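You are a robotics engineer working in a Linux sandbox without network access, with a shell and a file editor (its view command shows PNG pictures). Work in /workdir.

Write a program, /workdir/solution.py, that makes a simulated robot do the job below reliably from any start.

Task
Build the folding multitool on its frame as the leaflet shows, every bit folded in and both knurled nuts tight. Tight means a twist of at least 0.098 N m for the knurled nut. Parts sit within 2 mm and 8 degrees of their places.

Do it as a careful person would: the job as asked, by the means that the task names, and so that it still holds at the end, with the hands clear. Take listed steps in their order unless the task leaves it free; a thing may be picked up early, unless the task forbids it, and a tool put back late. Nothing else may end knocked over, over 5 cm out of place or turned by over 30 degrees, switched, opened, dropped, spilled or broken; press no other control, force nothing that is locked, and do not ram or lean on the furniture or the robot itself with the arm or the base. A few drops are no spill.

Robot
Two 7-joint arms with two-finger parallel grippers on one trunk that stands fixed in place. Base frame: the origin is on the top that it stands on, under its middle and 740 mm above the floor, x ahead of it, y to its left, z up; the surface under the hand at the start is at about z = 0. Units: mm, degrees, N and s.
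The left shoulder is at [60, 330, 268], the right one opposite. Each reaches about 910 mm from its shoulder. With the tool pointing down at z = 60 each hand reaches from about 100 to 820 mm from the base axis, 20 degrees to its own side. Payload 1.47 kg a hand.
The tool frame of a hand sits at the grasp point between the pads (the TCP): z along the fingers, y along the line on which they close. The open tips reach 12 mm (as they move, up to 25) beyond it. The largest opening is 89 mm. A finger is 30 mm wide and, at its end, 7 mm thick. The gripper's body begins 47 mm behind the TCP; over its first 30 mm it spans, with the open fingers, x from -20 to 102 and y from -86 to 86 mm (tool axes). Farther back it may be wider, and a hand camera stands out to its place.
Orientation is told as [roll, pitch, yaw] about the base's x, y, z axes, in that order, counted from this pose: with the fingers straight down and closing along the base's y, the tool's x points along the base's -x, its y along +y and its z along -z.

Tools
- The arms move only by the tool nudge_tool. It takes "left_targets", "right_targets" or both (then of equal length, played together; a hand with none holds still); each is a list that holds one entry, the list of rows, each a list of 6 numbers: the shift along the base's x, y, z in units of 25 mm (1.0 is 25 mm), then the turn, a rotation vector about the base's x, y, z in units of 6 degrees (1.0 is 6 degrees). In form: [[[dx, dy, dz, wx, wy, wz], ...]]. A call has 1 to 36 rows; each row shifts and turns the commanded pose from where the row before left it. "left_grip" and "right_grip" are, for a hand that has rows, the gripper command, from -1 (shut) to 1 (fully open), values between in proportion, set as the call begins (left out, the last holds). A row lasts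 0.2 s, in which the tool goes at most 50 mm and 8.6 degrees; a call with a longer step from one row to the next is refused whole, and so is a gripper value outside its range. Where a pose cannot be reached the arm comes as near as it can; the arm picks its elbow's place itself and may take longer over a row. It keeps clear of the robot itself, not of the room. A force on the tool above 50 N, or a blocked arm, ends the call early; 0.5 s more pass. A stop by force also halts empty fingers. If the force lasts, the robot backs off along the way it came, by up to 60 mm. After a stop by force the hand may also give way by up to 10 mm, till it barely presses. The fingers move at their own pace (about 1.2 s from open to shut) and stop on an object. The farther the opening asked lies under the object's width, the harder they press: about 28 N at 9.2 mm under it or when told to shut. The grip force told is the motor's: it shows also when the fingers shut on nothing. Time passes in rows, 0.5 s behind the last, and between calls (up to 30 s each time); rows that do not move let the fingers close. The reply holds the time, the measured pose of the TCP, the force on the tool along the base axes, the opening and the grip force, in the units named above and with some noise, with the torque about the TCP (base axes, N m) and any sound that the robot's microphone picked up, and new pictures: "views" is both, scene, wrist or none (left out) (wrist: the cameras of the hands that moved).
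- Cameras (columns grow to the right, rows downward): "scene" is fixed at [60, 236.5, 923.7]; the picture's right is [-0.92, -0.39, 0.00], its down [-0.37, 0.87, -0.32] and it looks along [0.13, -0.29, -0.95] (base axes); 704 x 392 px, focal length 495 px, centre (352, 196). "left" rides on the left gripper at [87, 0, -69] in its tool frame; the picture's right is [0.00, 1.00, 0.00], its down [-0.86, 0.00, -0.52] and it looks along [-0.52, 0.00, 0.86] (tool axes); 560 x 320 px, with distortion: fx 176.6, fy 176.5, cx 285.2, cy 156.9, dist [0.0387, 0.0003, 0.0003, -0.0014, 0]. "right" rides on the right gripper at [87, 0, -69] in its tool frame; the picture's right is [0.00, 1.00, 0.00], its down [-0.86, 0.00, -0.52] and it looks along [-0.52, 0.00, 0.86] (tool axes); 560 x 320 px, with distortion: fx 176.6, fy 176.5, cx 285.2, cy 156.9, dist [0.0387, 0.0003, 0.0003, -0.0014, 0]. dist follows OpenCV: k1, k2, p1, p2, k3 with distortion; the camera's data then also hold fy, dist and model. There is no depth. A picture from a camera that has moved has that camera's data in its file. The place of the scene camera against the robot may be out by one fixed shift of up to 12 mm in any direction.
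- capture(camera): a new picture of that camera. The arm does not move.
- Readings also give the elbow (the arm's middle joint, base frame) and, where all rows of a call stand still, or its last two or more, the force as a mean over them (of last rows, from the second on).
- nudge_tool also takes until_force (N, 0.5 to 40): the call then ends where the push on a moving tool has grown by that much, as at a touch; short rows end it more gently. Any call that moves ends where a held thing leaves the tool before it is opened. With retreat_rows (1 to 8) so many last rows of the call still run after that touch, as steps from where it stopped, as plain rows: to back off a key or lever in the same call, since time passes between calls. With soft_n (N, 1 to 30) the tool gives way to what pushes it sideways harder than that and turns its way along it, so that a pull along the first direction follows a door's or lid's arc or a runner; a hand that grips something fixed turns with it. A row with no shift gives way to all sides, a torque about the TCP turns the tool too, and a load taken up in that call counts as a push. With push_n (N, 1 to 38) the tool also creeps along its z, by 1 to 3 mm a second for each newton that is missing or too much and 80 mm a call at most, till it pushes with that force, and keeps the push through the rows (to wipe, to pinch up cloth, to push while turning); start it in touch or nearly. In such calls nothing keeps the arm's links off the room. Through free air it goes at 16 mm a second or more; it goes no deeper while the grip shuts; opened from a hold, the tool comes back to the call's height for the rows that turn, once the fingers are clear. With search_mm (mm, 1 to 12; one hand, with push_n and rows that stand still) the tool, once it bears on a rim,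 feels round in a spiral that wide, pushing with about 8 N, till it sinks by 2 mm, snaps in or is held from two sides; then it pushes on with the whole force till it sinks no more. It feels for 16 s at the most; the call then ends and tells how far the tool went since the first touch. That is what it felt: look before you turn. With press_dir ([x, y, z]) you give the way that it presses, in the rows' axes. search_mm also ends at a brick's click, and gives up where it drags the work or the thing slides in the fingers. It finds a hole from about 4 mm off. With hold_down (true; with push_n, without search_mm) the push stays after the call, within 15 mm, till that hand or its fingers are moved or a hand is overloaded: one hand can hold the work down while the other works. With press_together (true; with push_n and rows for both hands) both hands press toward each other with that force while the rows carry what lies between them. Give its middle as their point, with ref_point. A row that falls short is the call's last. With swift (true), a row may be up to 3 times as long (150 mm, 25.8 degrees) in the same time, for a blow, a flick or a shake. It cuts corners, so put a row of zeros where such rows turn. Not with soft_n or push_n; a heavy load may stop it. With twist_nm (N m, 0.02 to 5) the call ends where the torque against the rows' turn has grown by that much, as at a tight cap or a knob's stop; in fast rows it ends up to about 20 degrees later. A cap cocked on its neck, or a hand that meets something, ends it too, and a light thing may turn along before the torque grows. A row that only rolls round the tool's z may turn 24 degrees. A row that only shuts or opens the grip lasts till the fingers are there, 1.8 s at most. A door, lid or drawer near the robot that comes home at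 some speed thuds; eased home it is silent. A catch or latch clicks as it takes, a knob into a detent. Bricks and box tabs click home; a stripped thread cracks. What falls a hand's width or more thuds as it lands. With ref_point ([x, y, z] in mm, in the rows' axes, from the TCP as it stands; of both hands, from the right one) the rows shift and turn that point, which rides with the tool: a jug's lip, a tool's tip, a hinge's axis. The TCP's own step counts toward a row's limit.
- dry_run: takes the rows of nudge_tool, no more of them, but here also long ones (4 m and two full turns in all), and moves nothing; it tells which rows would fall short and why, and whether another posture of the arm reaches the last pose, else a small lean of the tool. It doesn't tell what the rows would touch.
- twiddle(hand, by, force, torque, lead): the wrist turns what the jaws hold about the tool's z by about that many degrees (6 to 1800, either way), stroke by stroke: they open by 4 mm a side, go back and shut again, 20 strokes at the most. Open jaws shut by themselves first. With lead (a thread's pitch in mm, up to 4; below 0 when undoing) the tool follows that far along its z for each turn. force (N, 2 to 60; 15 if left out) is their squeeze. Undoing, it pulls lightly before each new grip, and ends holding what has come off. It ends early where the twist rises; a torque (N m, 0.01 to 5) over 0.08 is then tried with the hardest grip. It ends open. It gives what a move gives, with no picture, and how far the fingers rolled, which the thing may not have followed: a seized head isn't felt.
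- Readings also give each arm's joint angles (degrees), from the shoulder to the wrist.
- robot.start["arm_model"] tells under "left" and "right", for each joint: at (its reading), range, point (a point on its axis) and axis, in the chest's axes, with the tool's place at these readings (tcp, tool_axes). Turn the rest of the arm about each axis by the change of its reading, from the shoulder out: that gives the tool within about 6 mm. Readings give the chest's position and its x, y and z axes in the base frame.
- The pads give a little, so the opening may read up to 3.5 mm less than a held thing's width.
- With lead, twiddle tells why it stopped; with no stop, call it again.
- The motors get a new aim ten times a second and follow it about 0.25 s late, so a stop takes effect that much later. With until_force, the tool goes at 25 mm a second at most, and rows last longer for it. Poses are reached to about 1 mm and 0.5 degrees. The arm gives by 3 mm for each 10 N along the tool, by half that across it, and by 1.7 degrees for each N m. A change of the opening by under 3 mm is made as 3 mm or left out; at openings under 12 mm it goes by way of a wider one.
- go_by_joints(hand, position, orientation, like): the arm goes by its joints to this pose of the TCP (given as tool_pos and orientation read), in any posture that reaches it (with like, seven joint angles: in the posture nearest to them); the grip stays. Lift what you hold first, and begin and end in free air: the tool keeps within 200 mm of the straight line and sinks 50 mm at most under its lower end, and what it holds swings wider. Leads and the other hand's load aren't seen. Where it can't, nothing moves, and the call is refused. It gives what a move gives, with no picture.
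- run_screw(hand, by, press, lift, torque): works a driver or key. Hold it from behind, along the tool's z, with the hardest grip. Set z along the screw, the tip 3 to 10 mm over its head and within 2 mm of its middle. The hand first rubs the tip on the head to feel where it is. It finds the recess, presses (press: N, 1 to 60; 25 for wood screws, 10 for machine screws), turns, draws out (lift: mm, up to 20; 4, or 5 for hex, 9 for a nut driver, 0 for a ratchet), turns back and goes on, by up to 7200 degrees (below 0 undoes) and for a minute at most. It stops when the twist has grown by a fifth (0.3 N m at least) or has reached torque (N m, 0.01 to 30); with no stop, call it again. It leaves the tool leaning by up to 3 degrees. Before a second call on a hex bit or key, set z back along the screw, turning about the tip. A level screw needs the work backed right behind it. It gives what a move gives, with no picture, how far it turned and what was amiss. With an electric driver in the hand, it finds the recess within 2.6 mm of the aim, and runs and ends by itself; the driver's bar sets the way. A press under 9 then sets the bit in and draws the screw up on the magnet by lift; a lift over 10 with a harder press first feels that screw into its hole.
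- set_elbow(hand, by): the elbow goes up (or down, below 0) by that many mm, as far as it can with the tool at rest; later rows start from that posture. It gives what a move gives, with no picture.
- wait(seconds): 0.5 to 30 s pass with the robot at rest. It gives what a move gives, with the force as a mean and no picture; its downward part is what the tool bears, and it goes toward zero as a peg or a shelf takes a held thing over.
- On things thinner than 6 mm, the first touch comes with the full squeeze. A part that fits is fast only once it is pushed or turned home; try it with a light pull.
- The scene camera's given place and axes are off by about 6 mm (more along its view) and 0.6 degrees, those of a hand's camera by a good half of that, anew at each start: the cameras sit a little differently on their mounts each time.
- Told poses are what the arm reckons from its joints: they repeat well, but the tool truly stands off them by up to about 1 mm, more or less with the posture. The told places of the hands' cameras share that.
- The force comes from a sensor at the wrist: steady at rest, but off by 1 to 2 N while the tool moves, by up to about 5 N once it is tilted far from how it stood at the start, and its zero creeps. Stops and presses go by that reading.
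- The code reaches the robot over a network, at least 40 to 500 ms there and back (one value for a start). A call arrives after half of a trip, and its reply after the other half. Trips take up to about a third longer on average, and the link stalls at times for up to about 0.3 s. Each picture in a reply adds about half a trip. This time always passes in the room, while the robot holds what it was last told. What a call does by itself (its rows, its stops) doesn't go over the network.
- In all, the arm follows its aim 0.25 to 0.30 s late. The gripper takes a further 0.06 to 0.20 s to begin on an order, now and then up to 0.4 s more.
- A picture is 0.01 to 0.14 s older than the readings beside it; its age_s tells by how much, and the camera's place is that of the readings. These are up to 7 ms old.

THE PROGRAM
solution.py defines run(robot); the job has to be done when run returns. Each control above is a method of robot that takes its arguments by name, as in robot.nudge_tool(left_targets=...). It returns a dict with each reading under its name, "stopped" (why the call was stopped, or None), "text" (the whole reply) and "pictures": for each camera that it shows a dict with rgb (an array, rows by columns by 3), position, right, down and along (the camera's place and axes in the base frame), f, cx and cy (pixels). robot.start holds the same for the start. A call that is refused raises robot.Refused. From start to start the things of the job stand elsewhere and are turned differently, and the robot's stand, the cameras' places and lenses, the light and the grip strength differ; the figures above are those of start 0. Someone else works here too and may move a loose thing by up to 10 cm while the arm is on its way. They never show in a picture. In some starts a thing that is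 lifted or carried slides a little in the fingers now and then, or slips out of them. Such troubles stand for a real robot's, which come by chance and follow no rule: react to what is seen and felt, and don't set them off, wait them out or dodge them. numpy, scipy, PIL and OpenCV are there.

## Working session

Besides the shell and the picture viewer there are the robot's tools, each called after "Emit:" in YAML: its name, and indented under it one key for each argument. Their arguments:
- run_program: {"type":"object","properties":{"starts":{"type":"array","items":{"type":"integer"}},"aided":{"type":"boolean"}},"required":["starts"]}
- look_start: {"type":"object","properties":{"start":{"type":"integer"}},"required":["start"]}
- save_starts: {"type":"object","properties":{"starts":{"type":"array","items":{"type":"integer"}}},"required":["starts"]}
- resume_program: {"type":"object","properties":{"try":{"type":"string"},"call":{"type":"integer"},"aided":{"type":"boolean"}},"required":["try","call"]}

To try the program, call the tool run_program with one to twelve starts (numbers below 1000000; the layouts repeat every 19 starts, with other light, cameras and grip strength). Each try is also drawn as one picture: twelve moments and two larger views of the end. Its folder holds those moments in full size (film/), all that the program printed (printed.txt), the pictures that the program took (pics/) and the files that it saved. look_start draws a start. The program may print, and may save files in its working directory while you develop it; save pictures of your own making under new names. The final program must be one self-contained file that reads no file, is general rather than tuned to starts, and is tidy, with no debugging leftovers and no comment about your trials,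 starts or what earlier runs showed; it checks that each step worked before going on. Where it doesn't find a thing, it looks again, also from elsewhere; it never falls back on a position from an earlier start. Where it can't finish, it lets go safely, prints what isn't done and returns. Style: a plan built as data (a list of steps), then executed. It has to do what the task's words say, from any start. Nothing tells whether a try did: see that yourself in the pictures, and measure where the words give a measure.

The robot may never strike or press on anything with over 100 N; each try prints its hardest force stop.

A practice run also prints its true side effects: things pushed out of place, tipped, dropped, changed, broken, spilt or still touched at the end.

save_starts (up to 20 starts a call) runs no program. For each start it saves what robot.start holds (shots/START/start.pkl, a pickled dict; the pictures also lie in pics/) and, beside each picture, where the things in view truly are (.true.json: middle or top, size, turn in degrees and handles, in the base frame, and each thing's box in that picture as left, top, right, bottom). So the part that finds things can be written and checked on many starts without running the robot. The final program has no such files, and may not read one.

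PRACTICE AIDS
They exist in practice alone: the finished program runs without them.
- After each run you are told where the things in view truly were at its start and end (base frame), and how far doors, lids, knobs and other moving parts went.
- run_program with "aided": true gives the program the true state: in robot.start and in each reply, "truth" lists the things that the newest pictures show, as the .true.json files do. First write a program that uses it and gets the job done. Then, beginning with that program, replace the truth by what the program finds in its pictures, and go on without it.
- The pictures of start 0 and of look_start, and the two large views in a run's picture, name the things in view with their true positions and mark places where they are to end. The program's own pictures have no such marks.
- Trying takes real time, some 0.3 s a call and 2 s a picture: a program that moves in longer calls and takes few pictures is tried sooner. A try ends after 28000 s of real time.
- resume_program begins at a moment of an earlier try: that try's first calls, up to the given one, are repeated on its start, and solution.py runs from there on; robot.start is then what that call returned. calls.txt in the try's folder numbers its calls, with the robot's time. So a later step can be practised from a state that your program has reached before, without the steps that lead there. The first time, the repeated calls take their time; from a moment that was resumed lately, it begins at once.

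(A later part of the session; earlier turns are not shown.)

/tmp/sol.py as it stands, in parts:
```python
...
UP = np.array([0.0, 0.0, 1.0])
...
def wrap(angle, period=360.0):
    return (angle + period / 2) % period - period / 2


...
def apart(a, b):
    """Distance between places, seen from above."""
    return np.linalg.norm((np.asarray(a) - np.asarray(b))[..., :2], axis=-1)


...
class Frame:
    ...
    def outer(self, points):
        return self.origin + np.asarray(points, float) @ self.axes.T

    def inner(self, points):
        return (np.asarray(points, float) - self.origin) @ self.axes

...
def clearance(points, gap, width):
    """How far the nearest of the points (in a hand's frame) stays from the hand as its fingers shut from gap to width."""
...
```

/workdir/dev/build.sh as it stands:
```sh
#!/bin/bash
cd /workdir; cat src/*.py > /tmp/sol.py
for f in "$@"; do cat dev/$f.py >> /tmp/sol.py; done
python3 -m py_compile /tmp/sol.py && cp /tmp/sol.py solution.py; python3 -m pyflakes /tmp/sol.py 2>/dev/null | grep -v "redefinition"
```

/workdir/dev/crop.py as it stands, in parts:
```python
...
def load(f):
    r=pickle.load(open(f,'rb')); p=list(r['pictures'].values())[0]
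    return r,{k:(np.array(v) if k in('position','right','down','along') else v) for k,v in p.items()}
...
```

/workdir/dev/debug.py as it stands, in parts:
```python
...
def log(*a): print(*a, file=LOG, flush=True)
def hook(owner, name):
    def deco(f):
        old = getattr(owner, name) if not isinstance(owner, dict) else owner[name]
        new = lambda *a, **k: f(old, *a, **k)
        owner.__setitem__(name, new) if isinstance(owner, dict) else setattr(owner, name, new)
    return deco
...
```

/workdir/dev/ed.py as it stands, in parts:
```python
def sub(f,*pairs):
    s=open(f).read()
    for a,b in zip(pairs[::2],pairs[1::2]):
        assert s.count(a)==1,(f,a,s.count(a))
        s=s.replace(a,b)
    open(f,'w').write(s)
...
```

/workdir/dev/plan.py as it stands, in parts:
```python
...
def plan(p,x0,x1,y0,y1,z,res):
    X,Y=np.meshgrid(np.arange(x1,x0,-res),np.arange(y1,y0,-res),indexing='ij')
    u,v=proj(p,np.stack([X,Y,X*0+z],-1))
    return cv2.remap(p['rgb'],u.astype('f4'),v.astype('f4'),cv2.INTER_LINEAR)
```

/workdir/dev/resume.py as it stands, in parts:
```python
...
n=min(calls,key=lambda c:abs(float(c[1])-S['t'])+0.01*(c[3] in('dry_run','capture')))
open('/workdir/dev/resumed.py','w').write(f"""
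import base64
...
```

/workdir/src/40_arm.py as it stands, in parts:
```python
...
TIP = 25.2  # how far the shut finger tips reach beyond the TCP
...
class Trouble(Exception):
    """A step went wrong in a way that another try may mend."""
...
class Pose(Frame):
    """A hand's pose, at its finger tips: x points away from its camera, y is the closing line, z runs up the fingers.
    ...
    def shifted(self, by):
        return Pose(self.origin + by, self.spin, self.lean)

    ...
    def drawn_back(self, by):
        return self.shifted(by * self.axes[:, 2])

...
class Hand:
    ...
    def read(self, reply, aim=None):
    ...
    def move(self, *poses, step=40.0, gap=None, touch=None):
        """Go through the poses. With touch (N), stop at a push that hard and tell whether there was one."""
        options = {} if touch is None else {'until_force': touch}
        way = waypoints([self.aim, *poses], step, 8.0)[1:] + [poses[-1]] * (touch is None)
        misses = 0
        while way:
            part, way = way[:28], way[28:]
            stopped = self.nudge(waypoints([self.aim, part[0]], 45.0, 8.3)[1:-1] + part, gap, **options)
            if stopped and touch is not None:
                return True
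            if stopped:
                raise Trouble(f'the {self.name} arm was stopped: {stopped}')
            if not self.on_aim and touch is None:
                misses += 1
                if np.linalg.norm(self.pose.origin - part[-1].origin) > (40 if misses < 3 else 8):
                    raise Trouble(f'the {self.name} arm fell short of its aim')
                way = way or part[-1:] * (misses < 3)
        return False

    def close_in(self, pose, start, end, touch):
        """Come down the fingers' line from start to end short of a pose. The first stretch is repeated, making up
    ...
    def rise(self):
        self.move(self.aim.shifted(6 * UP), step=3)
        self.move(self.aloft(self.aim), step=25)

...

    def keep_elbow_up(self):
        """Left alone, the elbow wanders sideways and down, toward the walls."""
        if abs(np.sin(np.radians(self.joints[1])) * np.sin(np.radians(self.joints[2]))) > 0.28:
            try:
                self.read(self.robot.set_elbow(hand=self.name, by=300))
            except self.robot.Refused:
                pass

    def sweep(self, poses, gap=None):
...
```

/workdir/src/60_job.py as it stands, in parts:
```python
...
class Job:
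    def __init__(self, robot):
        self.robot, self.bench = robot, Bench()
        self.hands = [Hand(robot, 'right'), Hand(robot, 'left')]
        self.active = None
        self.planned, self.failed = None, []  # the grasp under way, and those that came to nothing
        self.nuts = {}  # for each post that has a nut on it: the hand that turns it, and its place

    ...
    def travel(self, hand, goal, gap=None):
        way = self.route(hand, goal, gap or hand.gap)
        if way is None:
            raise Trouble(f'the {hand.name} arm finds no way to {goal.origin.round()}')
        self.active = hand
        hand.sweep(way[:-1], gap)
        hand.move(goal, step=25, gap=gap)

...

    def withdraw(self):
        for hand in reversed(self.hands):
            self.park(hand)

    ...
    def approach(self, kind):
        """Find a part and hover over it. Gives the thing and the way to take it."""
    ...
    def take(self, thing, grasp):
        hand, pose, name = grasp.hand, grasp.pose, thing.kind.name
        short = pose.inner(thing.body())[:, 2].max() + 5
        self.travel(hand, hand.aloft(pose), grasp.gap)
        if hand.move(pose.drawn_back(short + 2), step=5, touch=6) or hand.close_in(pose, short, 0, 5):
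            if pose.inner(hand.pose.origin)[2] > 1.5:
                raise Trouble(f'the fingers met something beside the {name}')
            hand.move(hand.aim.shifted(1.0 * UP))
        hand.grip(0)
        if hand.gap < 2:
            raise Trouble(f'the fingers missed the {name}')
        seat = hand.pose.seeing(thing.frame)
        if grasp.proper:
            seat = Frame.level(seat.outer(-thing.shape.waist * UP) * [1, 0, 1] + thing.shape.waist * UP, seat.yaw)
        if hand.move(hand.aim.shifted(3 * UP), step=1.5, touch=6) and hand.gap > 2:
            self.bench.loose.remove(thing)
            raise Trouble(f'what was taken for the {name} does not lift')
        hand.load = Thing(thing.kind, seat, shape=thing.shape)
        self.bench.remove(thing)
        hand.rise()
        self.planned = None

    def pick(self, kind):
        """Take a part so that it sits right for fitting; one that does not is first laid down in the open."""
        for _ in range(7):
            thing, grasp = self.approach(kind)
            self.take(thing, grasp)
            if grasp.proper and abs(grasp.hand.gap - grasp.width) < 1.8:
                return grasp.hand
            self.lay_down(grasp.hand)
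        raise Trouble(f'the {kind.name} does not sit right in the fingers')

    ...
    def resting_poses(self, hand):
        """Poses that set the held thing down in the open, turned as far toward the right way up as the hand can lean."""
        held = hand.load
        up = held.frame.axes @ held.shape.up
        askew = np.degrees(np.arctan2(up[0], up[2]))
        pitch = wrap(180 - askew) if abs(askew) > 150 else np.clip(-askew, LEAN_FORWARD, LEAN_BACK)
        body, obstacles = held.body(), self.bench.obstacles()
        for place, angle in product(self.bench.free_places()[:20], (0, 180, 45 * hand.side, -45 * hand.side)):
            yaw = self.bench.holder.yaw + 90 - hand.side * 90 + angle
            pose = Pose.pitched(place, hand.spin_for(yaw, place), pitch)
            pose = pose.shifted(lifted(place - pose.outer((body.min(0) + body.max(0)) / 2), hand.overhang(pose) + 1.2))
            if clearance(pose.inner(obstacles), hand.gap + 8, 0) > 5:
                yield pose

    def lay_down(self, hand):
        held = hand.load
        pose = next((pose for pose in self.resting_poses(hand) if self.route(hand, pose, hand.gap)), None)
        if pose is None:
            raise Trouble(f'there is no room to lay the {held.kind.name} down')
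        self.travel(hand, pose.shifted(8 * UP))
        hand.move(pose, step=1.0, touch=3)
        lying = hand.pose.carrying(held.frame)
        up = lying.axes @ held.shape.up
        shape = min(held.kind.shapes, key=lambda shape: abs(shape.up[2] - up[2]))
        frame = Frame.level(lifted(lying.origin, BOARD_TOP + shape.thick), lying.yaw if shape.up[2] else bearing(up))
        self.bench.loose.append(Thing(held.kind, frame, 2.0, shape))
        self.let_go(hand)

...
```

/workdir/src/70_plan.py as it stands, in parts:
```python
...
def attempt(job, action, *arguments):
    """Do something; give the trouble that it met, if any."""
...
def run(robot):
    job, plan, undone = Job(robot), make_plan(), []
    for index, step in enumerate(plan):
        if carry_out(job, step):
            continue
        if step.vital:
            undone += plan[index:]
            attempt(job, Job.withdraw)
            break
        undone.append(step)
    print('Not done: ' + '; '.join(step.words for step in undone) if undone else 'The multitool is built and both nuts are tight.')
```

```bash
cd /workdir && cat > /tmp/e1.py <<'E'
import sys; sys.path.insert(0,'/workdir/dev')
from ed import *
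sub('src/40_arm.py',
'''                misses += 1
                if np.linalg.norm(self.pose.origin - part[-1].origin) > (40 if misses < 3 else 8):
                    raise Trouble(f'the {self.name} arm fell short of its aim')
                way = way or part[-1:] * (misses < 3)
''','''                misses += 1
                lags = [np.linalg.norm(pose.origin - self.pose.origin) + abs(pose.spin - self.pose.spin) for pose in part]
                if misses < 4:
                    way = part[min(np.argmin(lags) + 1, len(part) - 1):] + way
                elif lags[-1] > 10:
                    raise Trouble(f'the {self.name} arm fell short of its aim')
''',
'''        self.move(self.aim.shifted(6 * UP), step=3)
''','''        self.move(self.aim.drawn_back(6), step=3)
''',
'''    def keep_elbow_up(self):
        """Left alone, the elbow wanders sideways and down, toward the walls."""
        if abs(np.sin(np.radians(self.joints[1])) * np.sin(np.radians(self.joints[2]))) > 0.28:
            try:
                self.read(self.robot.set_elbow(hand=self.name, by=300))
            except self.robot.Refused:
                pass
''','''    def change_posture(self, control, **arguments):
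        try:
            self.read(control(hand=self.name, **arguments))
        except self.robot.Refused:
            pass

    def keep_elbow_up(self):
        """Left alone, the elbow wanders sideways and down, toward the walls."""
        if abs(np.sin(np.radians(self.joints[1])) * np.sin(np.radians(self.joints[2]))) > 0.28:
            self.change_posture(self.robot.set_elbow, by=300)

    def unwind_shoulder(self):
        """With the upper arm upright, turn the first and third joints against each other till the third is central."""
        self.change_posture(self.robot.go_by_joints, position=self.pose.outer(TIP * UP).tolist(),
                            orientation=Rotation.from_matrix(self.pose.axes).as_euler('xyz', degrees=True).tolist(),
                            like=[wrap(self.joints[0] + self.joints[2]), 0.0, 0.0, *self.joints[3:]])
''')
sub('src/60_job.py',
'''        self.nuts = {}''','''        self.bad_places = []  # where laying the held thing down has failed
        self.nuts = {}''',
'''    def withdraw(self):
        for hand in reversed(self.hands):
''','''    def unwind(self, hand):
        if abs(hand.joints[2]) > 90:
            self.travel(hand, Pose((350, -hand.side * 20, 170), hand.side * 90))
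            hand.unwind_shoulder()

    def get_ready(self):
        """Have both hands empty and both arms in an easy posture."""
        for hand in self.hands:
            if hand.load:
                self.lay_down(hand)
            self.unwind(hand)

    def withdraw(self):
        for hand in reversed(self.hands):
''',
'''        if hand.move(hand.aim.shifted(3 * UP), step=1.5, touch=6) and hand.gap > 2:
''','''        if hand.move(hand.aim.drawn_back(3), step=1.5, touch=6) and hand.gap > 2:
''',
'''            thing, grasp = self.approach(kind)
''','''            self.get_ready()
            thing, grasp = self.approach(kind)
''',
'''            if clearance(pose.inner(obstacles), hand.gap + 8, 0) > 5:
''','''            if clearance(pose.inner(obstacles), hand.gap + 8, 0) > 5 and all(apart(pose.origin, self.bad_places or np.inf) > 25):
''',
'''        held = hand.load
        pose = next(''','''        self.unwind(hand)
        held = hand.load
        pose = next(''',
'''        self.travel(hand, pose.shifted(8 * UP))
        hand.move(pose, step=1.0, touch=3)
''','''        self.bad_places.append(pose.origin)
        self.travel(hand, pose.shifted(8 * UP))
        hand.move(pose, step=1.0, touch=3)
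        self.bad_places.clear()
''')
sub('src/60_job.py','''            if clearance(pose.inner(obstacles), hand.gap + 8, 0) > 5 and all(apart(pose.origin, self.bad_places or np.inf) > 25):
''','''            untried = all(apart(pose.origin, other) > 25 for other in self.bad_places)
            if untried and clearance(pose.inner(obstacles), hand.gap + 8, 0) > 5:
''')
sub('src/70_plan.py','''            undone += plan[index:]
            attempt(job, Job.withdraw)
''','''            undone += plan[index:]
            attempt(job, Job.get_ready)
            attempt(job, Job.withdraw)
''')
E
python3 /tmp/e1.py; cat >> dev/debug.py <<'E'
@hook(Hand, 'unwind_shoulder')
def _(old, h):
    a = list(h.joints); old(h); log('UNWIND', h.name, np.round(a), np.round(h.joints))
E
dev/build.sh debug nutonly
```

```text
(no output)
```

Emit:
save_starts:
  starts: [30,49,68]

```text
shots/30: start.pkl, pics/000_scene.true.json, pics/000_right.true.json, pics/000_left.true.json
shots/49: start.pkl, pics/000_scene.true.json, pics/000_right.true.json, pics/000_left.true.json
shots/68: start.pkl, pics/000_scene.true.json, pics/000_right.true.json, pics/000_left.true.json
```

```bash
cd /workdir && python3 - <<'E'
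import json,glob,numpy as np,pickle
for s in (11,30,49,68):
    seen={}
    for g in glob.glob(f'shots/{s}/pics/*.true.json'):
        d=json.load(open(g))
        L=d if isinstance(d,list) else d.get('things',d)
        for t in L: seen[(t['name'],tuple(np.round(t['centre'])))]=t
    st=pickle.load(open(f'shots/{s}/start.pkl','rb'))
    print(s,[ (k[0][:12],tuple(int(x) for x in k[1]),t.get('tilt')) for k,t in seen.items() if 'nut' in k[0] or 'frame' in k[0]], st['right_tool_pos'], st['chest position'])
E
```

```text
11 [('knurled nut', (150, -332, 5), 0), ('knurled nut', (236, -86, 14), 0), ('multitool fr', (260, -5, 45), 0)] [343.3, -188.5, 354.6] [-0.0, 0.0, 268.0]
30 [('knurled nut', (150, -332, 5), 0), ('knurled nut', (236, -86, 14), 0), ('multitool fr', (260, -5, 45), 0)] [336.6, -200.2, 357.0] [0.1, 0.3, 268.0]
49 [('knurled nut', (150, -332, 5), 0), ('knurled nut', (236, -86, 14), 0), ('multitool fr', (260, -5, 45), 0)] [424.0, -185.8, 288.1] [0.2, -0.2, 268.1]
68 [('knurled nut', (150, -332, 5), 0), ('knurled nut', (236, -86, 14), 0), ('multitool fr', (260, -5, 45), 0)] [349.9, -176.1, 350.3] [-0.1, 0.1, 267.9]
```

```bash
cd /workdir && dev/build.sh debug
```

```text
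(no output)
```

Emit:
run_program:
  starts: [30,25,23,28,29,36,26,27,31,32,34,35]
  aided: true

```text
start 30: the program ran to its end; ended at 2016 s after 1238 calls; force stops 0; side effects: none; picture: runs/032_start30/film.png
truly, at the start (base frame, mm): blue hex bit middle [305.0, 213.0, 24.0], turned -90.0 degrees; brass spacer middle [195.0, -115.0, 24.0], turned -90.0 degrees; green star bit middle [250.0, 113.0, 24.0], turned -90.0 degrees; brass spacer middle [195.0, -160.0, 24.0], turned -90.0 degrees; red hex bit middle [195.0, 213.0, 24.0], turned -90.0 degrees; brass spacer middle [195.0, -205.0, 24.0], turned -90.0 degrees; purple cross bit middle [360.0, 113.0, 24.0], turned -90.0 degrees; brass spacer middle [243.0, -115.0, 24.0], turned -90.0 degrees; orange hex bit middle [250.0, 213.0, 24.0], turned -90.0 degrees; brass spacer middle [243.0, -160.0, 24.0], turned -90.0 degrees; black side plate middle [355.0, -165.0, 23.0], turned -90.0 degrees; knurled nut middle [150.0, -332.0, 5.0], turned 1.0 degrees; knurled nut middle [236.0, -86.0, 14.0], turned -76.0 degrees; multitool leaflet middle [559.0, -20.0, 133.0], turned -89.0 degrees; multitool frame middle [260.0, -5.0, 45.0], turned -90.0 degrees; multitool job board middle [285.0, -5.0, 14.0], turned -90.0 degrees
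truly, at the end (base frame, mm): blue hex bit middle [260.0, 5.0, 32.0], turned -89.0 degrees; green star bit middle [262.0, -16.0, 37.0], turned 87.0 degrees; red hex bit middle [261.0, 5.0, 42.0], turned -88.0 degrees; black side plate middle [260.0, -5.0, 57.0], turned -90.0 degrees; knurled nut middle [261.0, -42.0, 64.0], turned -104.0 degrees; knurled nut middle [260.0, 32.0, 64.0], turned -87.0 degrees; multitool frame middle [260.0, -5.0, 45.0], turned -89.0 degrees; multitool leaflet middle [559.0, -20.0, 133.0], turned -89.0 degrees; multitool job board middle [285.0, -5.0, 14.0], turned -90.0 degrees
start a nut on the right post: the nut lies out of reach
start a nut on the right post: the fingers missed the nut
start a nut on the right post: the nut lies out of reach
The multitool is built and both nuts are tight.

start 25: the program ran to its end; ended at 1410 s after 847 calls; force stops 0; side effects: none; picture: runs/032_start25/film.png
truly, at the start (base frame, mm): blue hex bit middle [355.0, 214.0, 24.0], turned -90.0 degrees; brass spacer middle [245.0, -115.0, 24.0], turned -90.0 degrees; green star bit middle [300.0, 114.0, 24.0], turned -90.0 degrees; brass spacer middle [245.0, -160.0, 24.0], turned -90.0 degrees; red hex bit middle [245.0, 213.0, 24.0], turned -90.0 degrees; brass spacer middle [245.0, -205.0, 24.0], turned -90.0 degrees; purple cross bit middle [410.0, 114.0, 24.0], turned -90.0 degrees; brass spacer middle [293.0, -115.0, 24.0], turned -90.0 degrees; orange hex bit middle [300.0, 214.0, 24.0], turned -90.0 degrees; brass spacer middle [293.0, -160.0, 24.0], turned -90.0 degrees; black side plate middle [405.0, -165.0, 23.0], turned -90.0 degrees; knurled nut middle [231.0, 42.0, 14.0], turned 29.0 degrees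; knurled nut middle [178.0, -268.0, 5.0], turned 71.0 degrees; multitool leaflet middle [601.0, -35.0, 133.0], turned -89.0 degrees; multitool frame middle [310.0, -5.0, 45.0], turned -90.0 degrees; multitool job board middle [335.0, -5.0, 14.0], turned -90.0 degrees
truly, at the end (base frame, mm): black side plate middle [310.0, -5.0, 57.0], turned -89.0 degrees; knurled nut middle [310.0, 32.0, 64.0], turned -6.0 degrees; knurled nut middle [311.0, -42.0, 64.0], turned 1.0 degrees; multitool frame middle [310.0, -5.0, 45.0], turned -89.0 degrees; multitool job board middle [335.0, -5.0, 14.0], turned -90.0 degrees
The multitool is built and both nuts are tight.

start 23: the program ran to its end; ended at 1738 s after 1059 calls; force stops 0; side effects: none; picture: runs/032_start23/film.png
truly, at the start (base frame, mm): blue hex bit middle [355.0, 164.0, 24.0], turned -90.0 degrees; brass spacer middle [245.0, -165.0, 24.0], turned -90.0 degrees; green star bit middle [300.0, 64.0, 24.0], turned -90.0 degrees; brass spacer middle [245.0, -210.0, 24.0], turned -90.0 degrees; red hex bit middle [245.0, 163.0, 24.0], turned -90.0 degrees; brass spacer middle [245.0, -255.0, 24.0], turned -90.0 degrees; purple cross bit middle [410.0, 64.0, 24.0], turned -90.0 degrees; brass spacer middle [293.0, -165.0, 24.0], turned -90.0 degrees; orange hex bit middle [300.0, 164.0, 24.0], turned -90.0 degrees; brass spacer middle [293.0, -210.0, 24.0], turned -90.0 degrees; black side plate middle [405.0, -215.0, 23.0], turned -90.0 degrees; knurled nut middle [176.0, 40.0, 5.0], turned -53.0 degrees; knurled nut middle [432.0, -294.0, 14.0], turned 58.0 degrees; multitool frame middle [310.0, -55.0, 45.0], turned -90.0 degrees; multitool job board middle [335.0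, -55.0, 14.0], turned -90.0 degrees; multitool leaflet middle [589.0, -85.0, 133.0], turned -89.0 degrees
truly, at the end (base frame, mm): blue hex bit middle [310.0, -45.0, 32.0], turned -89.0 degrees; green star bit middle [310.0, -66.0, 37.0], turned 90.0 degrees; red hex bit middle [310.0, -45.0, 42.0], turned -89.0 degrees; purple cross bit middle [310.0, -66.0, 47.0], turned 90.0 degrees; black side plate middle [310.0, -55.0, 57.0], turned -90.0 degrees; knurled nut middle [310.0, -19.0, 64.0], turned 72.0 degrees; multitool frame middle [310.0, -56.0, 45.0], turned -90.0 degrees; multitool job board middle [335.0, -55.0, 14.0], turned -90.0 degrees; multitool leaflet middle [589.0, -85.0, 133.0], turned -89.0 degrees
start a nut on the left post: the right arm fell short of its aim
The multitool is built and both nuts are tight.

start 28: the program ran to its end; ended at 1210 s after 751 calls; force stops 0; side effects: none; picture: runs/032_start28/film.png
truly, at the start (base frame, mm): blue hex bit middle [305.0, 164.0, 24.0], turned -90.0 degrees; brass spacer middle [195.0, -165.0, 24.0], turned -90.0 degrees; green star bit middle [250.0, 63.0, 24.0], turned -90.0 degrees; brass spacer middle [195.0, -210.0, 24.0], turned -90.0 degrees; red hex bit middle [195.0, 163.0, 24.0], turned -90.0 degrees; brass spacer middle [195.0, -255.0, 24.0], turned -90.0 degrees; purple cross bit middle [360.0, 64.0, 24.0], turned -90.0 degrees; brass spacer middle [243.0, -165.0, 24.0], turned -90.0 degrees; orange hex bit middle [250.0, 163.0, 24.0], turned -90.0 degrees; brass spacer middle [243.0, -210.0, 24.0], turned -90.0 degrees; black side plate middle [355.0, -215.0, 23.0], turned -90.0 degrees; knurled nut middle [118.0, -175.0, 5.0], turned -43.0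 degrees; multitool frame middle [260.0, -55.0, 45.0], turned -90.0 degrees; multitool leaflet middle [545.0, -35.0, 133.0], turned -89.0 degrees; multitool job board middle [285.0, -55.0, 14.0], turned -90.0 degrees
truly, at the end (base frame, mm): blue hex bit middle [260.0, -44.0, 32.0], turned -90.0 degrees; green star bit middle [260.0, -65.0, 37.0], turned 91.0 degrees; red hex bit middle [259.0, -44.0, 42.0], turned -90.0 degrees; black side plate middle [260.0, -54.0, 57.0], turned -89.0 degrees; knurled nut middle [260.0, -18.0, 64.0], turned -51.0 degrees; knurled nut middle [260.0, -92.0, 64.0], turned -174.0 degrees; multitool frame middle [260.0, -55.0, 45.0], turned -89.0 degrees; multitool job board middle [285.0, -55.0, 14.0], turned -90.0 degrees; multitool leaflet middle [545.0, -35.0, 133.0], turned -89.0 degrees
The multitool is built and both nuts are tight.

start 29: the program ran to its end; ended at 1426 s after 892 calls; force stops 0; side effects: none; picture: runs/032_start29/film.png
truly, at the start (base frame, mm): blue hex bit middle [305.0, 314.0, 24.0], turned -90.0 degrees; green star bit middle [250.0, 213.0, 24.0], turned -90.0 degrees; red hex bit middle [195.0, 313.0, 24.0], turned -90.0 degrees; brass spacer middle [195.0, -105.0, 24.0], turned -90.0 degrees; purple cross bit middle [360.0, 214.0, 24.0], turned -90.0 degrees; orange hex bit middle [250.0, 313.0, 24.0], turned -90.0 degrees; black side plate middle [355.0, -65.0, 23.0], turned -90.0 degrees; knurled nut middle [415.0, -139.0, 14.0], turned 129.0 degrees; knurled nut middle [224.0, -145.0, 14.0], turned -23.0 degrees; multitool leaflet middle [538.0, 100.0, 133.0], turned -90.0 degrees; multitool job board middle [285.0, 95.0, 14.0], turned -90.0 degrees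; multitool frame middle [260.0, 95.0, 45.0], turned -90.0 degrees
truly, at the end (base frame, mm): blue hex bit middle [259.0, 107.0, 32.0], turned -91.0 degrees; green star bit middle [259.0, 86.0, 37.0], turned 92.0 degrees; brass spacer middle [259.0, 133.0, 47.0], turned -89.0 degrees; red hex bit middle [260.0, 107.0, 42.0], turned -89.0 degrees; purple cross bit middle [259.0, 86.0, 47.0], turned 92.0 degrees; black side plate middle [260.0, 96.0, 57.0], turned -89.0 degrees; knurled nut middle [260.0, 59.0, 64.0], turned 68.0 degrees; knurled nut middle [259.0, 133.0, 64.0], turned -26.0 degrees; multitool frame middle [260.0, 96.0, 45.0], turned -89.0 degrees; multitool job board middle [285.0, 96.0, 14.0], turned -90.0 degrees; multitool leaflet middle [538.0, 100.0, 133.0], turned -90.0 degrees
The multitool is built and both nuts are tight.

start 36: the program ran to its end; ended at 1582 s after 844 calls; force stops 0; side effects: none; picture: runs/032_start36/film.png
truly, at the start (base frame, mm): blue hex bit middle [305.0, 163.0, 24.0], turned -90.0 degrees; green star bit middle [250.0, 63.0, 24.0], turned -90.0 degrees; red hex bit middle [195.0, 163.0, 24.0], turned -90.0 degrees; purple cross bit middle [360.0, 63.0, 24.0], turned -90.0 degrees; orange hex bit middle [250.0, 163.0, 24.0], turned -90.0 degrees; black side plate middle [355.0, -215.0, 23.0], turned -90.0 degrees; knurled nut middle [25.0, -199.0, 5.0], turned -126.0 degrees; knurled nut middle [261.0, -237.0, 14.0], turned 61.0 degrees; multitool leaflet middle [548.0, -44.0, 133.0], turned -89.0 degrees; multitool frame middle [260.0, -55.0, 45.0], turned -90.0 degrees; multitool job board middle [285.0, -55.0, 14.0], turned -90.0 degrees
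truly, at the end (base frame, mm): blue hex bit middle [260.0, -45.0, 32.0], turned -89.0 degrees; green star bit middle [260.0, -65.0, 37.0], turned 91.0 degrees; orange hex bit middle [260.0, -45.0, 52.0], turned -89.0 degrees; black side plate middle [260.0, -55.0, 57.0], turned -90.0 degrees; knurled nut middle [260.0, -92.0, 64.0], turned 167.0 degrees; knurled nut middle [260.0, -18.0, 64.0], turned 55.0 degrees; multitool frame middle [260.0, -55.0, 45.0], turned -90.0 degrees; multitool job board middle [285.0, -55.0, 14.0], turned -90.0 degrees; multitool leaflet middle [548.0, -44.0, 133.0], turned -89.0 degrees
The multitool is built and both nuts are tight.

start 26: the program ran to its end; ended at 1432 s after 881 calls; force stops 0; side effects: none; picture: runs/032_start26/film.png
truly, at the start (base frame, mm): blue hex bit middle [305.0, 164.0, 24.0], turned -90.0 degrees; green star bit middle [250.0, 63.0, 24.0], turned -90.0 degrees; red hex bit middle [195.0, 163.0, 24.0], turned -90.0 degrees; purple cross bit middle [360.0, 64.0, 24.0], turned -90.0 degrees; brass spacer middle [243.0, -165.0, 24.0], turned -90.0 degrees; orange hex bit middle [250.0, 163.0, 24.0], turned -90.0 degrees; brass spacer middle [243.0, -210.0, 24.0], turned -90.0 degrees; black side plate middle [355.0, -215.0, 23.0], turned -90.0 degrees; knurled nut middle [389.0, -395.0, 5.0], turned 136.0 degrees; knurled nut middle [218.0, 0.0, 14.0], turned -124.0 degrees; multitool leaflet middle [547.0, -36.0, 133.0], turned -88.0 degrees; multitool frame middle [260.0, -55.0, 45.0], turned -90.0 degrees; multitool job board middle [285.0, -55.0, 14.0], turned -90.0 degrees
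truly, at the end (base frame, mm): blue hex bit middle [260.0, -44.0, 32.0], turned -89.0 degrees; green star bit middle [260.0, -65.0, 37.0], turned 91.0 degrees; purple cross bit middle [261.0, -65.0, 47.0], turned 88.0 degrees; orange hex bit middle [261.0, -44.0, 52.0], turned -88.0 degrees; black side plate middle [260.0, -54.0, 57.0], turned -90.0 degrees; knurled nut middle [260.0, -92.0, 64.0], turned 126.0 degrees; knurled nut middle [260.0, -18.0, 64.0], turned 163.0 degrees; multitool frame middle [260.0, -55.0, 45.0], turned -90.0 degrees; multitool job board middle [285.0, -55.0, 14.0], turned -90.0 degrees; multitool leaflet middle [547.0, -36.0, 133.0], turned -88.0 degrees
find the frame and the parts: the views of the right camera do not agree
put a spacer on the right post: the spacer slipped out of the fingers
The multitool is built and both nuts are tight.

start 27: the program ran to its end; ended at 1374 s after 773 calls; force stops 0; side effects: none; picture: runs/032_start27/film.png
truly, at the start (base frame, mm): blue hex bit middle [355.0, 214.0, 24.0], turned -90.0 degrees; brass spacer middle [245.0, -115.0, 24.0], turned -90.0 degrees; green star bit middle [300.0, 114.0, 24.0], turned -90.0 degrees; brass spacer middle [245.0, -160.0, 24.0], turned -90.0 degrees; red hex bit middle [245.0, 213.0, 24.0], turned -90.0 degrees; brass spacer middle [245.0, -205.0, 24.0], turned -90.0 degrees; purple cross bit middle [410.0, 114.0, 24.0], turned -90.0 degrees; brass spacer middle [293.0, -115.0, 24.0], turned -90.0 degrees; orange hex bit middle [300.0, 214.0, 24.0], turned -90.0 degrees; brass spacer middle [293.0, -160.0, 24.0], turned -90.0 degrees; black side plate middle [405.0, -165.0, 23.0], turned -90.0 degrees; knurled nut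 middle [310.0, -135.0, 14.0], turned -124.0 degrees; knurled nut middle [292.0, -206.0, 14.0], turned -126.0 degrees; multitool frame middle [310.0, -5.0, 45.0], turned -90.0 degrees; multitool leaflet middle [591.0, -8.0, 133.0], turned -90.0 degrees; multitool job board middle [335.0, -5.0, 14.0], turned -90.0 degrees
truly, at the end (base frame, mm): blue hex bit middle [310.0, 6.0, 32.0], turned -89.0 degrees; black side plate middle [310.0, -4.0, 57.0], turned -89.0 degrees; knurled nut middle [310.0, 33.0, 64.0], turned -138.0 degrees; multitool frame middle [310.0, -4.0, 45.0], turned -89.0 degrees; multitool job board middle [335.0, -5.0, 14.0], turned -90.0 degrees
start a nut on the left post: the nut is not where it was seen
The multitool is built and both nuts are tight.

start 31: the program ran to its end; ended at 1456 s after 794 calls; force stops 0; side effects: none; picture: runs/032_start31/film.png
truly, at the start (base frame, mm): blue hex bit middle [305.0, 164.0, 24.0], turned -90.0 degrees; brass spacer middle [195.0, -165.0, 24.0], turned -90.0 degrees; green star bit middle [250.0, 63.0, 24.0], turned -90.0 degrees; brass spacer middle [195.0, -210.0, 24.0], turned -90.0 degrees; red hex bit middle [195.0, 163.0, 24.0], turned -90.0 degrees; brass spacer middle [195.0, -255.0, 24.0], turned -90.0 degrees; purple cross bit middle [360.0, 64.0, 24.0], turned -90.0 degrees; brass spacer middle [243.0, -165.0, 24.0], turned -90.0 degrees; orange hex bit middle [250.0, 163.0, 24.0], turned -90.0 degrees; brass spacer middle [243.0, -210.0, 24.0], turned -90.0 degrees; black side plate middle [355.0, -215.0, 23.0], turned -90.0 degrees; knurled nut middle [194.0, -226.0, 14.0], turned -97.0 degrees; knurled nut middle [299.0, -110.0, 14.0],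 turned 141.0 degrees; multitool leaflet middle [550.0, -55.0, 133.0], turned -92.0 degrees; multitool frame middle [260.0, -55.0, 45.0], turned -90.0 degrees; multitool job board middle [285.0, -55.0, 14.0], turned -90.0 degrees
truly, at the end (base frame, mm): blue hex bit middle [260.0, -44.0, 32.0], turned -89.0 degrees; black side plate middle [260.0, -55.0, 57.0], turned -89.0 degrees; knurled nut middle [261.0, -92.0, 64.0], turned -105.0 degrees; knurled nut middle [260.0, -18.0, 64.0], turned -136.0 degrees; multitool frame middle [260.0, -55.0, 45.0], turned -89.0 degrees; multitool job board middle [285.0, -55.0, 14.0], turned -90.0 degrees; multitool leaflet middle [550.0, -55.0, 133.0], turned -92.0 degrees
The multitool is built and both nuts are tight.

start 32: the program ran to its end; ended at 1328 s after 767 calls; force stops 0; side effects: none; picture: runs/032_start32/film.png
truly, at the start (base frame, mm): blue hex bit middle [355.0, 314.0, 24.0], turned -90.0 degrees; green star bit middle [300.0, 214.0, 24.0], turned -90.0 degrees; red hex bit middle [245.0, 313.0, 24.0], turned -90.0 degrees; purple cross bit middle [410.0, 214.0, 24.0], turned -90.0 degrees; brass spacer middle [293.0, -15.0, 24.0], turned -90.0 degrees; orange hex bit middle [300.0, 314.0, 24.0], turned -90.0 degrees; brass spacer middle [293.0, -60.0, 24.0], turned -90.0 degrees; black side plate middle [405.0, -65.0, 23.0], turned -90.0 degrees; knurled nut middle [442.0, -145.0, 14.0], turned -52.0 degrees; knurled nut middle [168.0, -220.0, 5.0], turned -157.0 degrees; multitool leaflet middle [599.0, 99.0, 133.0], turned -89.0 degrees; multitool frame middle [310.0, 95.0, 45.0], turned -90.0 degrees; multitool job board middle [335.0, 95.0, 14.0], turned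 -90.0 degrees
truly, at the end (base frame, mm): black side plate middle [310.0, 96.0, 57.0], turned -89.0 degrees; knurled nut middle [310.0, 133.0, 64.0], turned -54.0 degrees; knurled nut middle [311.0, 59.0, 64.0], turned -169.0 degrees; multitool frame middle [310.0, 96.0, 45.0], turned -89.0 degrees; multitool job board middle [335.0, 95.0, 14.0], turned -90.0 degrees; multitool leaflet middle [599.0, 99.0, 133.0], turned -89.0 degrees
The multitool is built and both nuts are tight.

start 34: the program ran to its end; ended at 1688 s after 1068 calls; force stops 0; side effects: none; picture: runs/032_start34/film.png
truly, at the start (base frame, mm): blue hex bit middle [305.0, 264.0, 24.0], turned -90.0 degrees; brass spacer middle [195.0, -65.0, 24.0], turned -90.0 degrees; green star bit middle [250.0, 163.0, 24.0], turned -90.0 degrees; brass spacer middle [195.0, -110.0, 24.0], turned -90.0 degrees; red hex bit middle [195.0, 263.0, 24.0], turned -90.0 degrees; brass spacer middle [195.0, -155.0, 24.0], turned -90.0 degrees; purple cross bit middle [360.0, 164.0, 24.0], turned -90.0 degrees; brass spacer middle [243.0, -65.0, 24.0], turned -90.0 degrees; orange hex bit middle [250.0, 263.0, 24.0], turned -90.0 degrees; brass spacer middle [243.0, -110.0, 24.0], turned -90.0 degrees; black side plate middle [355.0, -115.0, 23.0], turned -90.0 degrees; knurled nut middle [371.0, -212.0, 14.0], turned 62.0 degrees; knurled nut middle [244.0, -311.0, 5.0], turned -40.0 degrees; multitool leaflet middle [547.0, 35.0, 133.0], turned -91.0 degrees; multitool frame middle [260.0, 45.0, 45.0], turned -90.0 degrees; multitool job board middle [285.0, 45.0, 14.0], turned -90.0 degrees
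truly, at the end (base frame, mm): blue hex bit middle [260.0, 56.0, 32.0], turned -89.0 degrees; red hex bit middle [260.0, 56.0, 42.0], turned -89.0 degrees; black side plate middle [260.0, 46.0, 57.0], turned -89.0 degrees; knurled nut middle [261.0, 9.0, 64.0], turned 55.0 degrees; knurled nut middle [260.0, 83.0, 64.0], turned -48.0 degrees; multitool frame middle [260.0, 46.0, 45.0], turned -89.0 degrees; multitool job board middle [285.0, 45.0, 14.0], turned -90.0 degrees; multitool leaflet middle [547.0, 35.0, 133.0], turned -91.0 degrees
find the frame and the parts: the views of the right camera do not agree
find the frame and the parts: the views of the right camera do not agree
start a nut on the left post: the fingers missed the nut
start a nut on the left post: the nut is not where it was seen
The multitool is built and both nuts are tight.

start 35: the program ran to its end; ended at 1754 s after 927 calls; force stops 0; side effects: none; picture: runs/032_start35/film.png
truly, at the start (base frame, mm): blue hex bit middle [355.0, 263.0, 24.0], turned -90.0 degrees; brass spacer middle [245.0, -65.0, 24.0], turned -90.0 degrees; green star bit middle [300.0, 163.0, 24.0], turned -90.0 degrees; brass spacer middle [245.0, -110.0, 24.0], turned -90.0 degrees; red hex bit middle [245.0, 263.0, 24.0], turned -90.0 degrees; brass spacer middle [245.0, -155.0, 24.0], turned -90.0 degrees; purple cross bit middle [410.0, 163.0, 24.0], turned -90.0 degrees; brass spacer middle [293.0, -65.0, 24.0], turned -90.0 degrees; orange hex bit middle [300.0, 263.0, 24.0], turned -90.0 degrees; brass spacer middle [293.0, -110.0, 24.0], turned -90.0 degrees; black side plate middle [405.0, -115.0, 23.0], turned -90.0 degrees; knurled nut middle [397.0, -27.0,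 14.0], turned 85.0 degrees; knurled nut middle [412.0, 88.0, 14.0], turned -51.0 degrees; multitool frame middle [310.0, 45.0, 45.0], turned -90.0 degrees; multitool job board middle [335.0, 45.0, 14.0], turned -90.0 degrees; multitool leaflet middle [599.0, 68.0, 133.0], turned -87.0 degrees
truly, at the end (base frame, mm): black side plate middle [310.0, 46.0, 57.0], turned -89.0 degrees; knurled nut middle [311.0, 8.0, 64.0], turned 70.0 degrees; knurled nut middle [310.0, 82.0, 64.0], turned -55.0 degrees; multitool frame middle [310.0, 45.0, 45.0], turned -89.0 degrees; multitool job board middle [335.0, 45.0, 14.0], turned -90.0 degrees; multitool leaflet middle [599.0, 68.0, 133.0], turned -87.0 degrees
find the frame and the parts: the views of the left camera do not agree
find the frame and the parts: the views of the left camera do not agree
The multitool is built and both nuts are tight.
```

```bash
cd /workdir; for s in 30 23 34 35 26 27; do echo "## $s"; grep -nE "TROUBLE|UNWIND|^CAL" runs/032_start$s/log.txt | cut -c1-170; done; ls runs/032_start30 | grep -v pkl; cat dev/show.sh
```

```text
## 30
36:CAL right [ -2.07  -2.01 -10.06  -0.28   0.14  -0.24] [260.12  -5.2   29.  ] y90.1 t0.0
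76:CAL left [-4.55 -0.99 -6.27  0.08 -0.07 -0.27] [259.91  -4.93  29.  ] y90.1 t0.0
747:TROUBLE the nut lies out of reach
833:TROUBLE the fingers missed the nut
844:UNWIND right [143.  12. -96. 123.  14.  58. -51.] [ 66.  -1. -16. 123.  -0.  57. -39.]
955:TROUBLE the nut lies out of reach
1128:UNWIND right [145.   6. -97. 123.   8.  58. -46.] [ 60.  -1.  -9. 123.  -0.  57. -39.]
## 23
39:CAL right [-0.14  0.11  4.63 -0.07  0.38  0.13] [309.71 -55.27  29.  ] y90.0 t0.0
84:CAL left [-2.78  1.65  3.99  0.05  0.34 -0.23] [309.67 -55.56  29.  ] y89.9 t0.0
98:UNWIND right [-98.   1. 149. 124.  -0.  57. -39.] [-98.   1. 148. 124.  -1.  57. -39.]
152:UNWIND right [-98.   1. 148. 124.  -1.  57. -39.] [-97.   1. 147. 124.  -1.  57. -39.]
199:UNWIND right [-90.   1. 140. 124.  -1.  57. -39.] [-89.   1. 140. 124.  -1.  57. -39.]
253:UNWIND right [-98.   1. 148. 124.  -1.  57. -39.] [-126.    1.  176.  124.    0.   57.  -40.]
297:UNWIND right [-85.   1. 135. 123.  -1.  58. -39.] [-84.   1. 135. 123.  -1.  58. -39.]
348:UNWIND right [-99.   1. 149. 124.  -0.  57. -39.] [-98.   1. 148. 123.  -0.  58. -39.]
395:UNWIND right [-91.   1. 142. 124.  -1.  57. -39.] [-126.    1.  176.  124.    0.   57.  -39.]
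456:UNWIND right [-98.   1. 148. 124.  -0.  57. -39.] [-98.   1. 148. 124.  -0.  57. -40.]
501:UNWIND right [-88.   1. 138. 124.  -1.  57. -39.] [-126.    1.  176.  124.   -0.   57.  -40.]
551:UNWIND right [-98.   1. 149. 123.  -0.  58. -39.] [-98.   1. 148. 123.  -0.  58. -39.]
618:UNWIND right [-97.   1. 148. 123.  -0.  58. -39.] [-97.   1. 147. 123.  -1.  58. -39.]
669:UNWIND right [-95.   1. 146. 124.  -1.  57. -39.] [-95.   1. 145. 124.  -1.  57. -39.]
789:UNWIND right [-100.    1.  150.  123.   -1.   57.  -39.] [-99.   1. 149. 124.  -1.  57. -39.]
814:UNWIND right [-110.    1.  160.  124.   -0.   57.  -39.] [-109.    1.  160.  124.   -1.   57.  -39.]
825:UNWIND right [-97.   1. 147. 123.  -0.  58. -39.] [-96.   1. 147. 123.  -0.  58. -39.]
832:TROUBLE the right arm fell short of its aim
843:UNWIND right [-89.   1. 140. 124.  -1.  57. -39.] [-126.    1.  176.  124.    0.   57.  -40.]
878:UNWIND right [-96.   1. 147. 123.  -1.  58. -39.] [-96.   1. 146. 123.  -1.  58. -39.]
## 34
37:TROUBLE the views of the right camera do not agree
73:TROUBLE the views of the right camera do not agree
111:CAL right [-2.38 -3.48  7.91 -0.5   0.17 -0.25] [259.65  45.08  29.  ] y90.0 t0.0
156:CAL left [-1.11  3.8   5.29 -0.21  0.46  0.11] [260.22  45.17  29.  ] y90.1 t0.0
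170:UNWIND right [-98.   1. 149. 124.  -0.  57. -39.] [-98.   1. 148. 124.  -0.  57. -39.]
226:UNWIND right [-98.   1. 149. 123.  -1.  57. -39.] [-98.   1. 148. 123.  -1.  58. -39.]
274:UNWIND right [-82.   1. 133. 124.  -1.  57. -39.] [-114.    1.  165.  124.   -0.   57.  -39.]
332:UNWIND right [-97.   1. 148. 123.  -0.  58. -39.] [-97.   1. 147. 123.  -0.  58. -39.]
377:UNWIND right [-84.   1. 134. 123.  -1.  58. -39.] [-105.    1.  155.  123.   -0.   58.  -39.]
424:UNWIND right [-99.   1. 149. 123.  -0.  58. -40.] [-98.   1. 149. 123.  -0.  58. -40.]
478:UNWIND right [-97.   1. 147. 123.  -0.  57. -40.] [-96.   1. 147. 124.  -0.  57. -40.]
535:UNWIND right [-77.   1. 128. 124.  -1.  57. -39.] [-126.    1.  176.  124.   -0.   57.  -40.]
589:UNWIND right [-98.   1. 149. 123.  -1.  58. -39.] [-98.   1. 148. 123.  -1.  58. -39.]
632:UNWIND right [-80.   1. 131. 124.  -1.  57. -39.] [-122.    1.  172.  123.   -0.   58.  -40.]
693:UNWIND right [-82.   1. 133. 124.  -1.  57. -39.] [-126.    1.  176.  124.    0.   57.  -40.]
757:UNWIND right [-73.   1. 124. 123.  -1.  57. -39.] [-122.    1.  173.  123.   -0.   58.  -40.]
810:UNWIND right [-84.   1. 134. 124.  -1.  57. -39.] [-118.    1.  169.  124.   -0.   57.  -40.]
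828:TROUBLE the fingers missed the nut
837:UNWIND right [-101.    1.  152.  123.   -0.   57.  -40.] [-100.    1.  151.  123.   -0.   58.  -40.]
847:TROUBLE the nut is not where it was seen
856:UNWIND right [-102.    1.  153.  123.   -0.   57.  -39.] [-102.    1.  152.  123.   -0.   57.  -39.]
935:UNWIND right [-98.   1. 148. 124.  -1.  57. -39.] [-98.   1. 148. 124.  -1.  57. -39.]
## 35
37:CAL right [-0.07 -0.79  2.53  0.13  0.43  0.1 ] [310.32  44.77  29.  ] y90.0 t0.0
77:TROUBLE the views of the left camera do not agree
112:CAL right [ 0.37 -0.55  2.69  0.21  0.27  0.02] [310.32  44.95  29.  ] y90.0 t0.0
153:TROUBLE the views of the left camera do not agree
188:CAL right [ 0.2  -1.16  2.43 -0.04  0.32  0.08] [310.27  44.96  29.  ] y90.0 t0.0
228:CAL left [ 3.62 -0.41  1.21  0.28 -0.22 -0.01] [309.93  45.27  29.  ] y90.1 t0.0
## 26
40:TROUBLE the views of the right camera do not agree
76:CAL right [-0.39  3.92  6.75 -0.72  0.08 -0.51] [260.08 -54.59  29.  ] y90.0 t0.0
116:CAL left [ 3.9  -0.47 -2.96 -0.21 -0.07 -0.4 ] [259.6  -55.94  29.  ] y90.0 t0.0
384:TROUBLE the spacer slipped out of the fingers
## 27
37:CAL right [-3.34  2.96 -2.83  0.1   0.32 -0.11] [310.21  -5.08  29.  ] y90.0 t0.0
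78:CAL left [ 2.06  3.6  -0.55 -0.04  0.03  0.08] [309.42  -4.68  29.  ] y90.0 t0.0
598:TROUBLE the nut is not where it was seen
calls.txt
film
film.png
log.txt
pics
printed.txt
solution.py
#!/bin/bash
grep -vE "^    [lr] t|  view|NOREACH" /workdir/runs/$1/log.txt | cut -c1-${2:-170}
```

```bash
cd /workdir && for s in 25 28; do echo "## $s"; awk '/== start_nut/{f=1} f' runs/032_start$s/log.txt | grep -E "rolled|FELT|^==|^ON|torque" | sed -E 's/ F \[[^]]*\]//; s/E \[[^]]*\] J \[[^]]*\]//' | cut -c1-260; done
```

```text
## 25
== start_nut 1
ON nut miss [ 0.14  0.14 -1.4 ]
    r t840 [309.9  31.7  64. ] -270.0 [0.2 0.1] M [-0.13, 0.06, -0.01] g 24.4 0.0   fingers rolled: 540.0
== tighten 1
    r t892 [310.   31.6  59.9] -270.0 [ 0.1 -0.2] M [-0.08, 0.04, -0.01] g 24.4 0.0   fingers rolled: 540.0
    r t932 [310.5  32.6  60.4] -270.2 [0.2 0.3] M [-0.06, 0.03, -0.02] g 24.4 0.1   fingers rolled: 540.0
    r t979 [311.5  31.   59.6] -203.2 [-0.8  0.1] M [-0.07, 0.01, -0.02] g 24.4 0.1  the twist at the wrist rose to the torque asked for fingers rolled: 492.0
    r t995 [309.7  31.9  60.4] -196.6 [-0.1 -0.2] M [-0.04, 0.06, -0.02] g 24.4 0.0  the twist at the wrist rose to the torque asked for fingers rolled: 34.0
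    r t1008 [309.7  31.9  60.2] -201.4 [-0.1 -0.2] M [-0.09, 0.04, -0.01] g 24.4 0.0  the twist at the wrist rose to the torque asked for fingers rolled: 2.0
FELT 68.500191908575
== start_nut -1
ON nut miss [-0.32 -0.12 -1.5 ]
    l t1226 [310.8 -41.7  63.6] 89.9 [-0.  -0.7] M [0.17, 0.06, -0.02] g 24.4 0.1   fingers rolled: 540.0
== tighten -1
    l t1278 [310.6 -41.5  60.1] 89.9 [-0.5  0.2] M [0.18, 0.06, -0.02] g 24.0 0.1   fingers rolled: 540.0
    l t1318 [310.6 -41.2  60.4] 90.1 [ 0.6 -0.2] M [0.17, 0.06, -0.02] g 24.0 0.0   fingers rolled: 540.0
    l t1364 [310.6 -41.5  61.1] 97.4 [-0.1 -0.7] M [0.2, 0.08, -0.01] g 24.0 0.1  the twist at the wrist rose to the torque asked for fingers rolled: 520.0
    l t1378 [310.5 -42.2  61. ] 71.3 [0.1 0.1] M [0.21, 0.08, -0.02] g 24.0 0.0  the twist at the wrist rose to the torque asked for fingers rolled: 10.0
    l t1391 [311.3 -41.3  59.2] 68.3 [0.2 0.1] M [0.2, 0.07, -0.02] g 24.0 0.1  the twist at the wrist rose to the torque asked for fingers rolled: 1.0
FELT 68.600191908575
== withdraw
## 28
== start_nut 1
ON nut miss [-0.03  0.13 -1.7 ]
    l t765 [259.5 -17.4  63.6] 89.8 [ 0.2 -0.1] M [-0.09, 0.1, 0.04] g 24.4 0.0   fingers rolled: 540.0
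== tighten 1
    l t816 [259.7 -17.6  59.8] 89.7 [-0.5  0.1] M [-0.08, 0.09, 0.04] g 24.4 0.1   fingers rolled: 540.0
    l t855 [259.2 -17.4  59.5] 89.3 [ 0.2 -0. ] M [-0.07, 0.09, 0.04] g 24.4 0.0   fingers rolled: 540.0
    l t901 [259.3 -18.1  59.6] 104.3 [-1.   0.3] M [-0.06, 0.06, 0.03] g 24.4 0.0  the twist at the wrist rose to the torque asked for fingers rolled: 502.0
    l t915 [259.8 -17.7  60.4] 74.1 [ 0.1 -0.1] M [-0.06, 0.07, 0.03] g 24.0 0.0  the twist at the wrist rose to the torque asked for fingers rolled: 11.0
    l t928 [259.5 -17.8  60.2] 68.9 [0. 0.] M [-0.1, 0.06, 0.04] g 23.2 0.1  the twist at the wrist rose to the torque asked for fingers rolled: 2.0
FELT 68.39999999999999
== start_nut -1
ON nut miss [ 0.19  0.02 -1.9 ]
    r t1027 [260.4 -91.8  62. ] -270.1 [0.2 0.4] M [-0.08, -0.02, -0.02] g 24.0 0.1   fingers rolled: 540.0
== tighten -1
    r t1074 [259.5 -92.8  59.9] -270.3 [ 0.1 -0.3] M [-0.09, 0.01, -0.03] g 24.0 0.1   fingers rolled: 540.0
    r t1114 [259.6 -91.9  60.3] -270.9 [0.2 0.2] M [-0.06, -0.03, -0.02] g 24.0 0.1   fingers rolled: 540.0
    r t1160 [260.  -91.7  59.6] -202.4 [ 0.1 -0.3] M [-0.07, -0.01, -0.02] g 23.2 0.0  the twist at the wrist rose to the torque asked for fingers rolled: 494.0
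    r t1176 [260.3 -91.9  61. ] -246.3 [ 0.1 -0.2] M [-0.05, -0.03, -0.02] g 24.4 0.1  the twist at the wrist rose to the torque asked for fingers rolled: 38.0
    r t1188 [260.1 -92.1  60.9] -249.1 [ 0.1 -0.2] M [-0.04, -0.06, -0.02] g 24.4 0.1  the twist at the wrist rose to the torque asked for fingers rolled: 2.0
FELT 68.30003838178516
== withdraw
```

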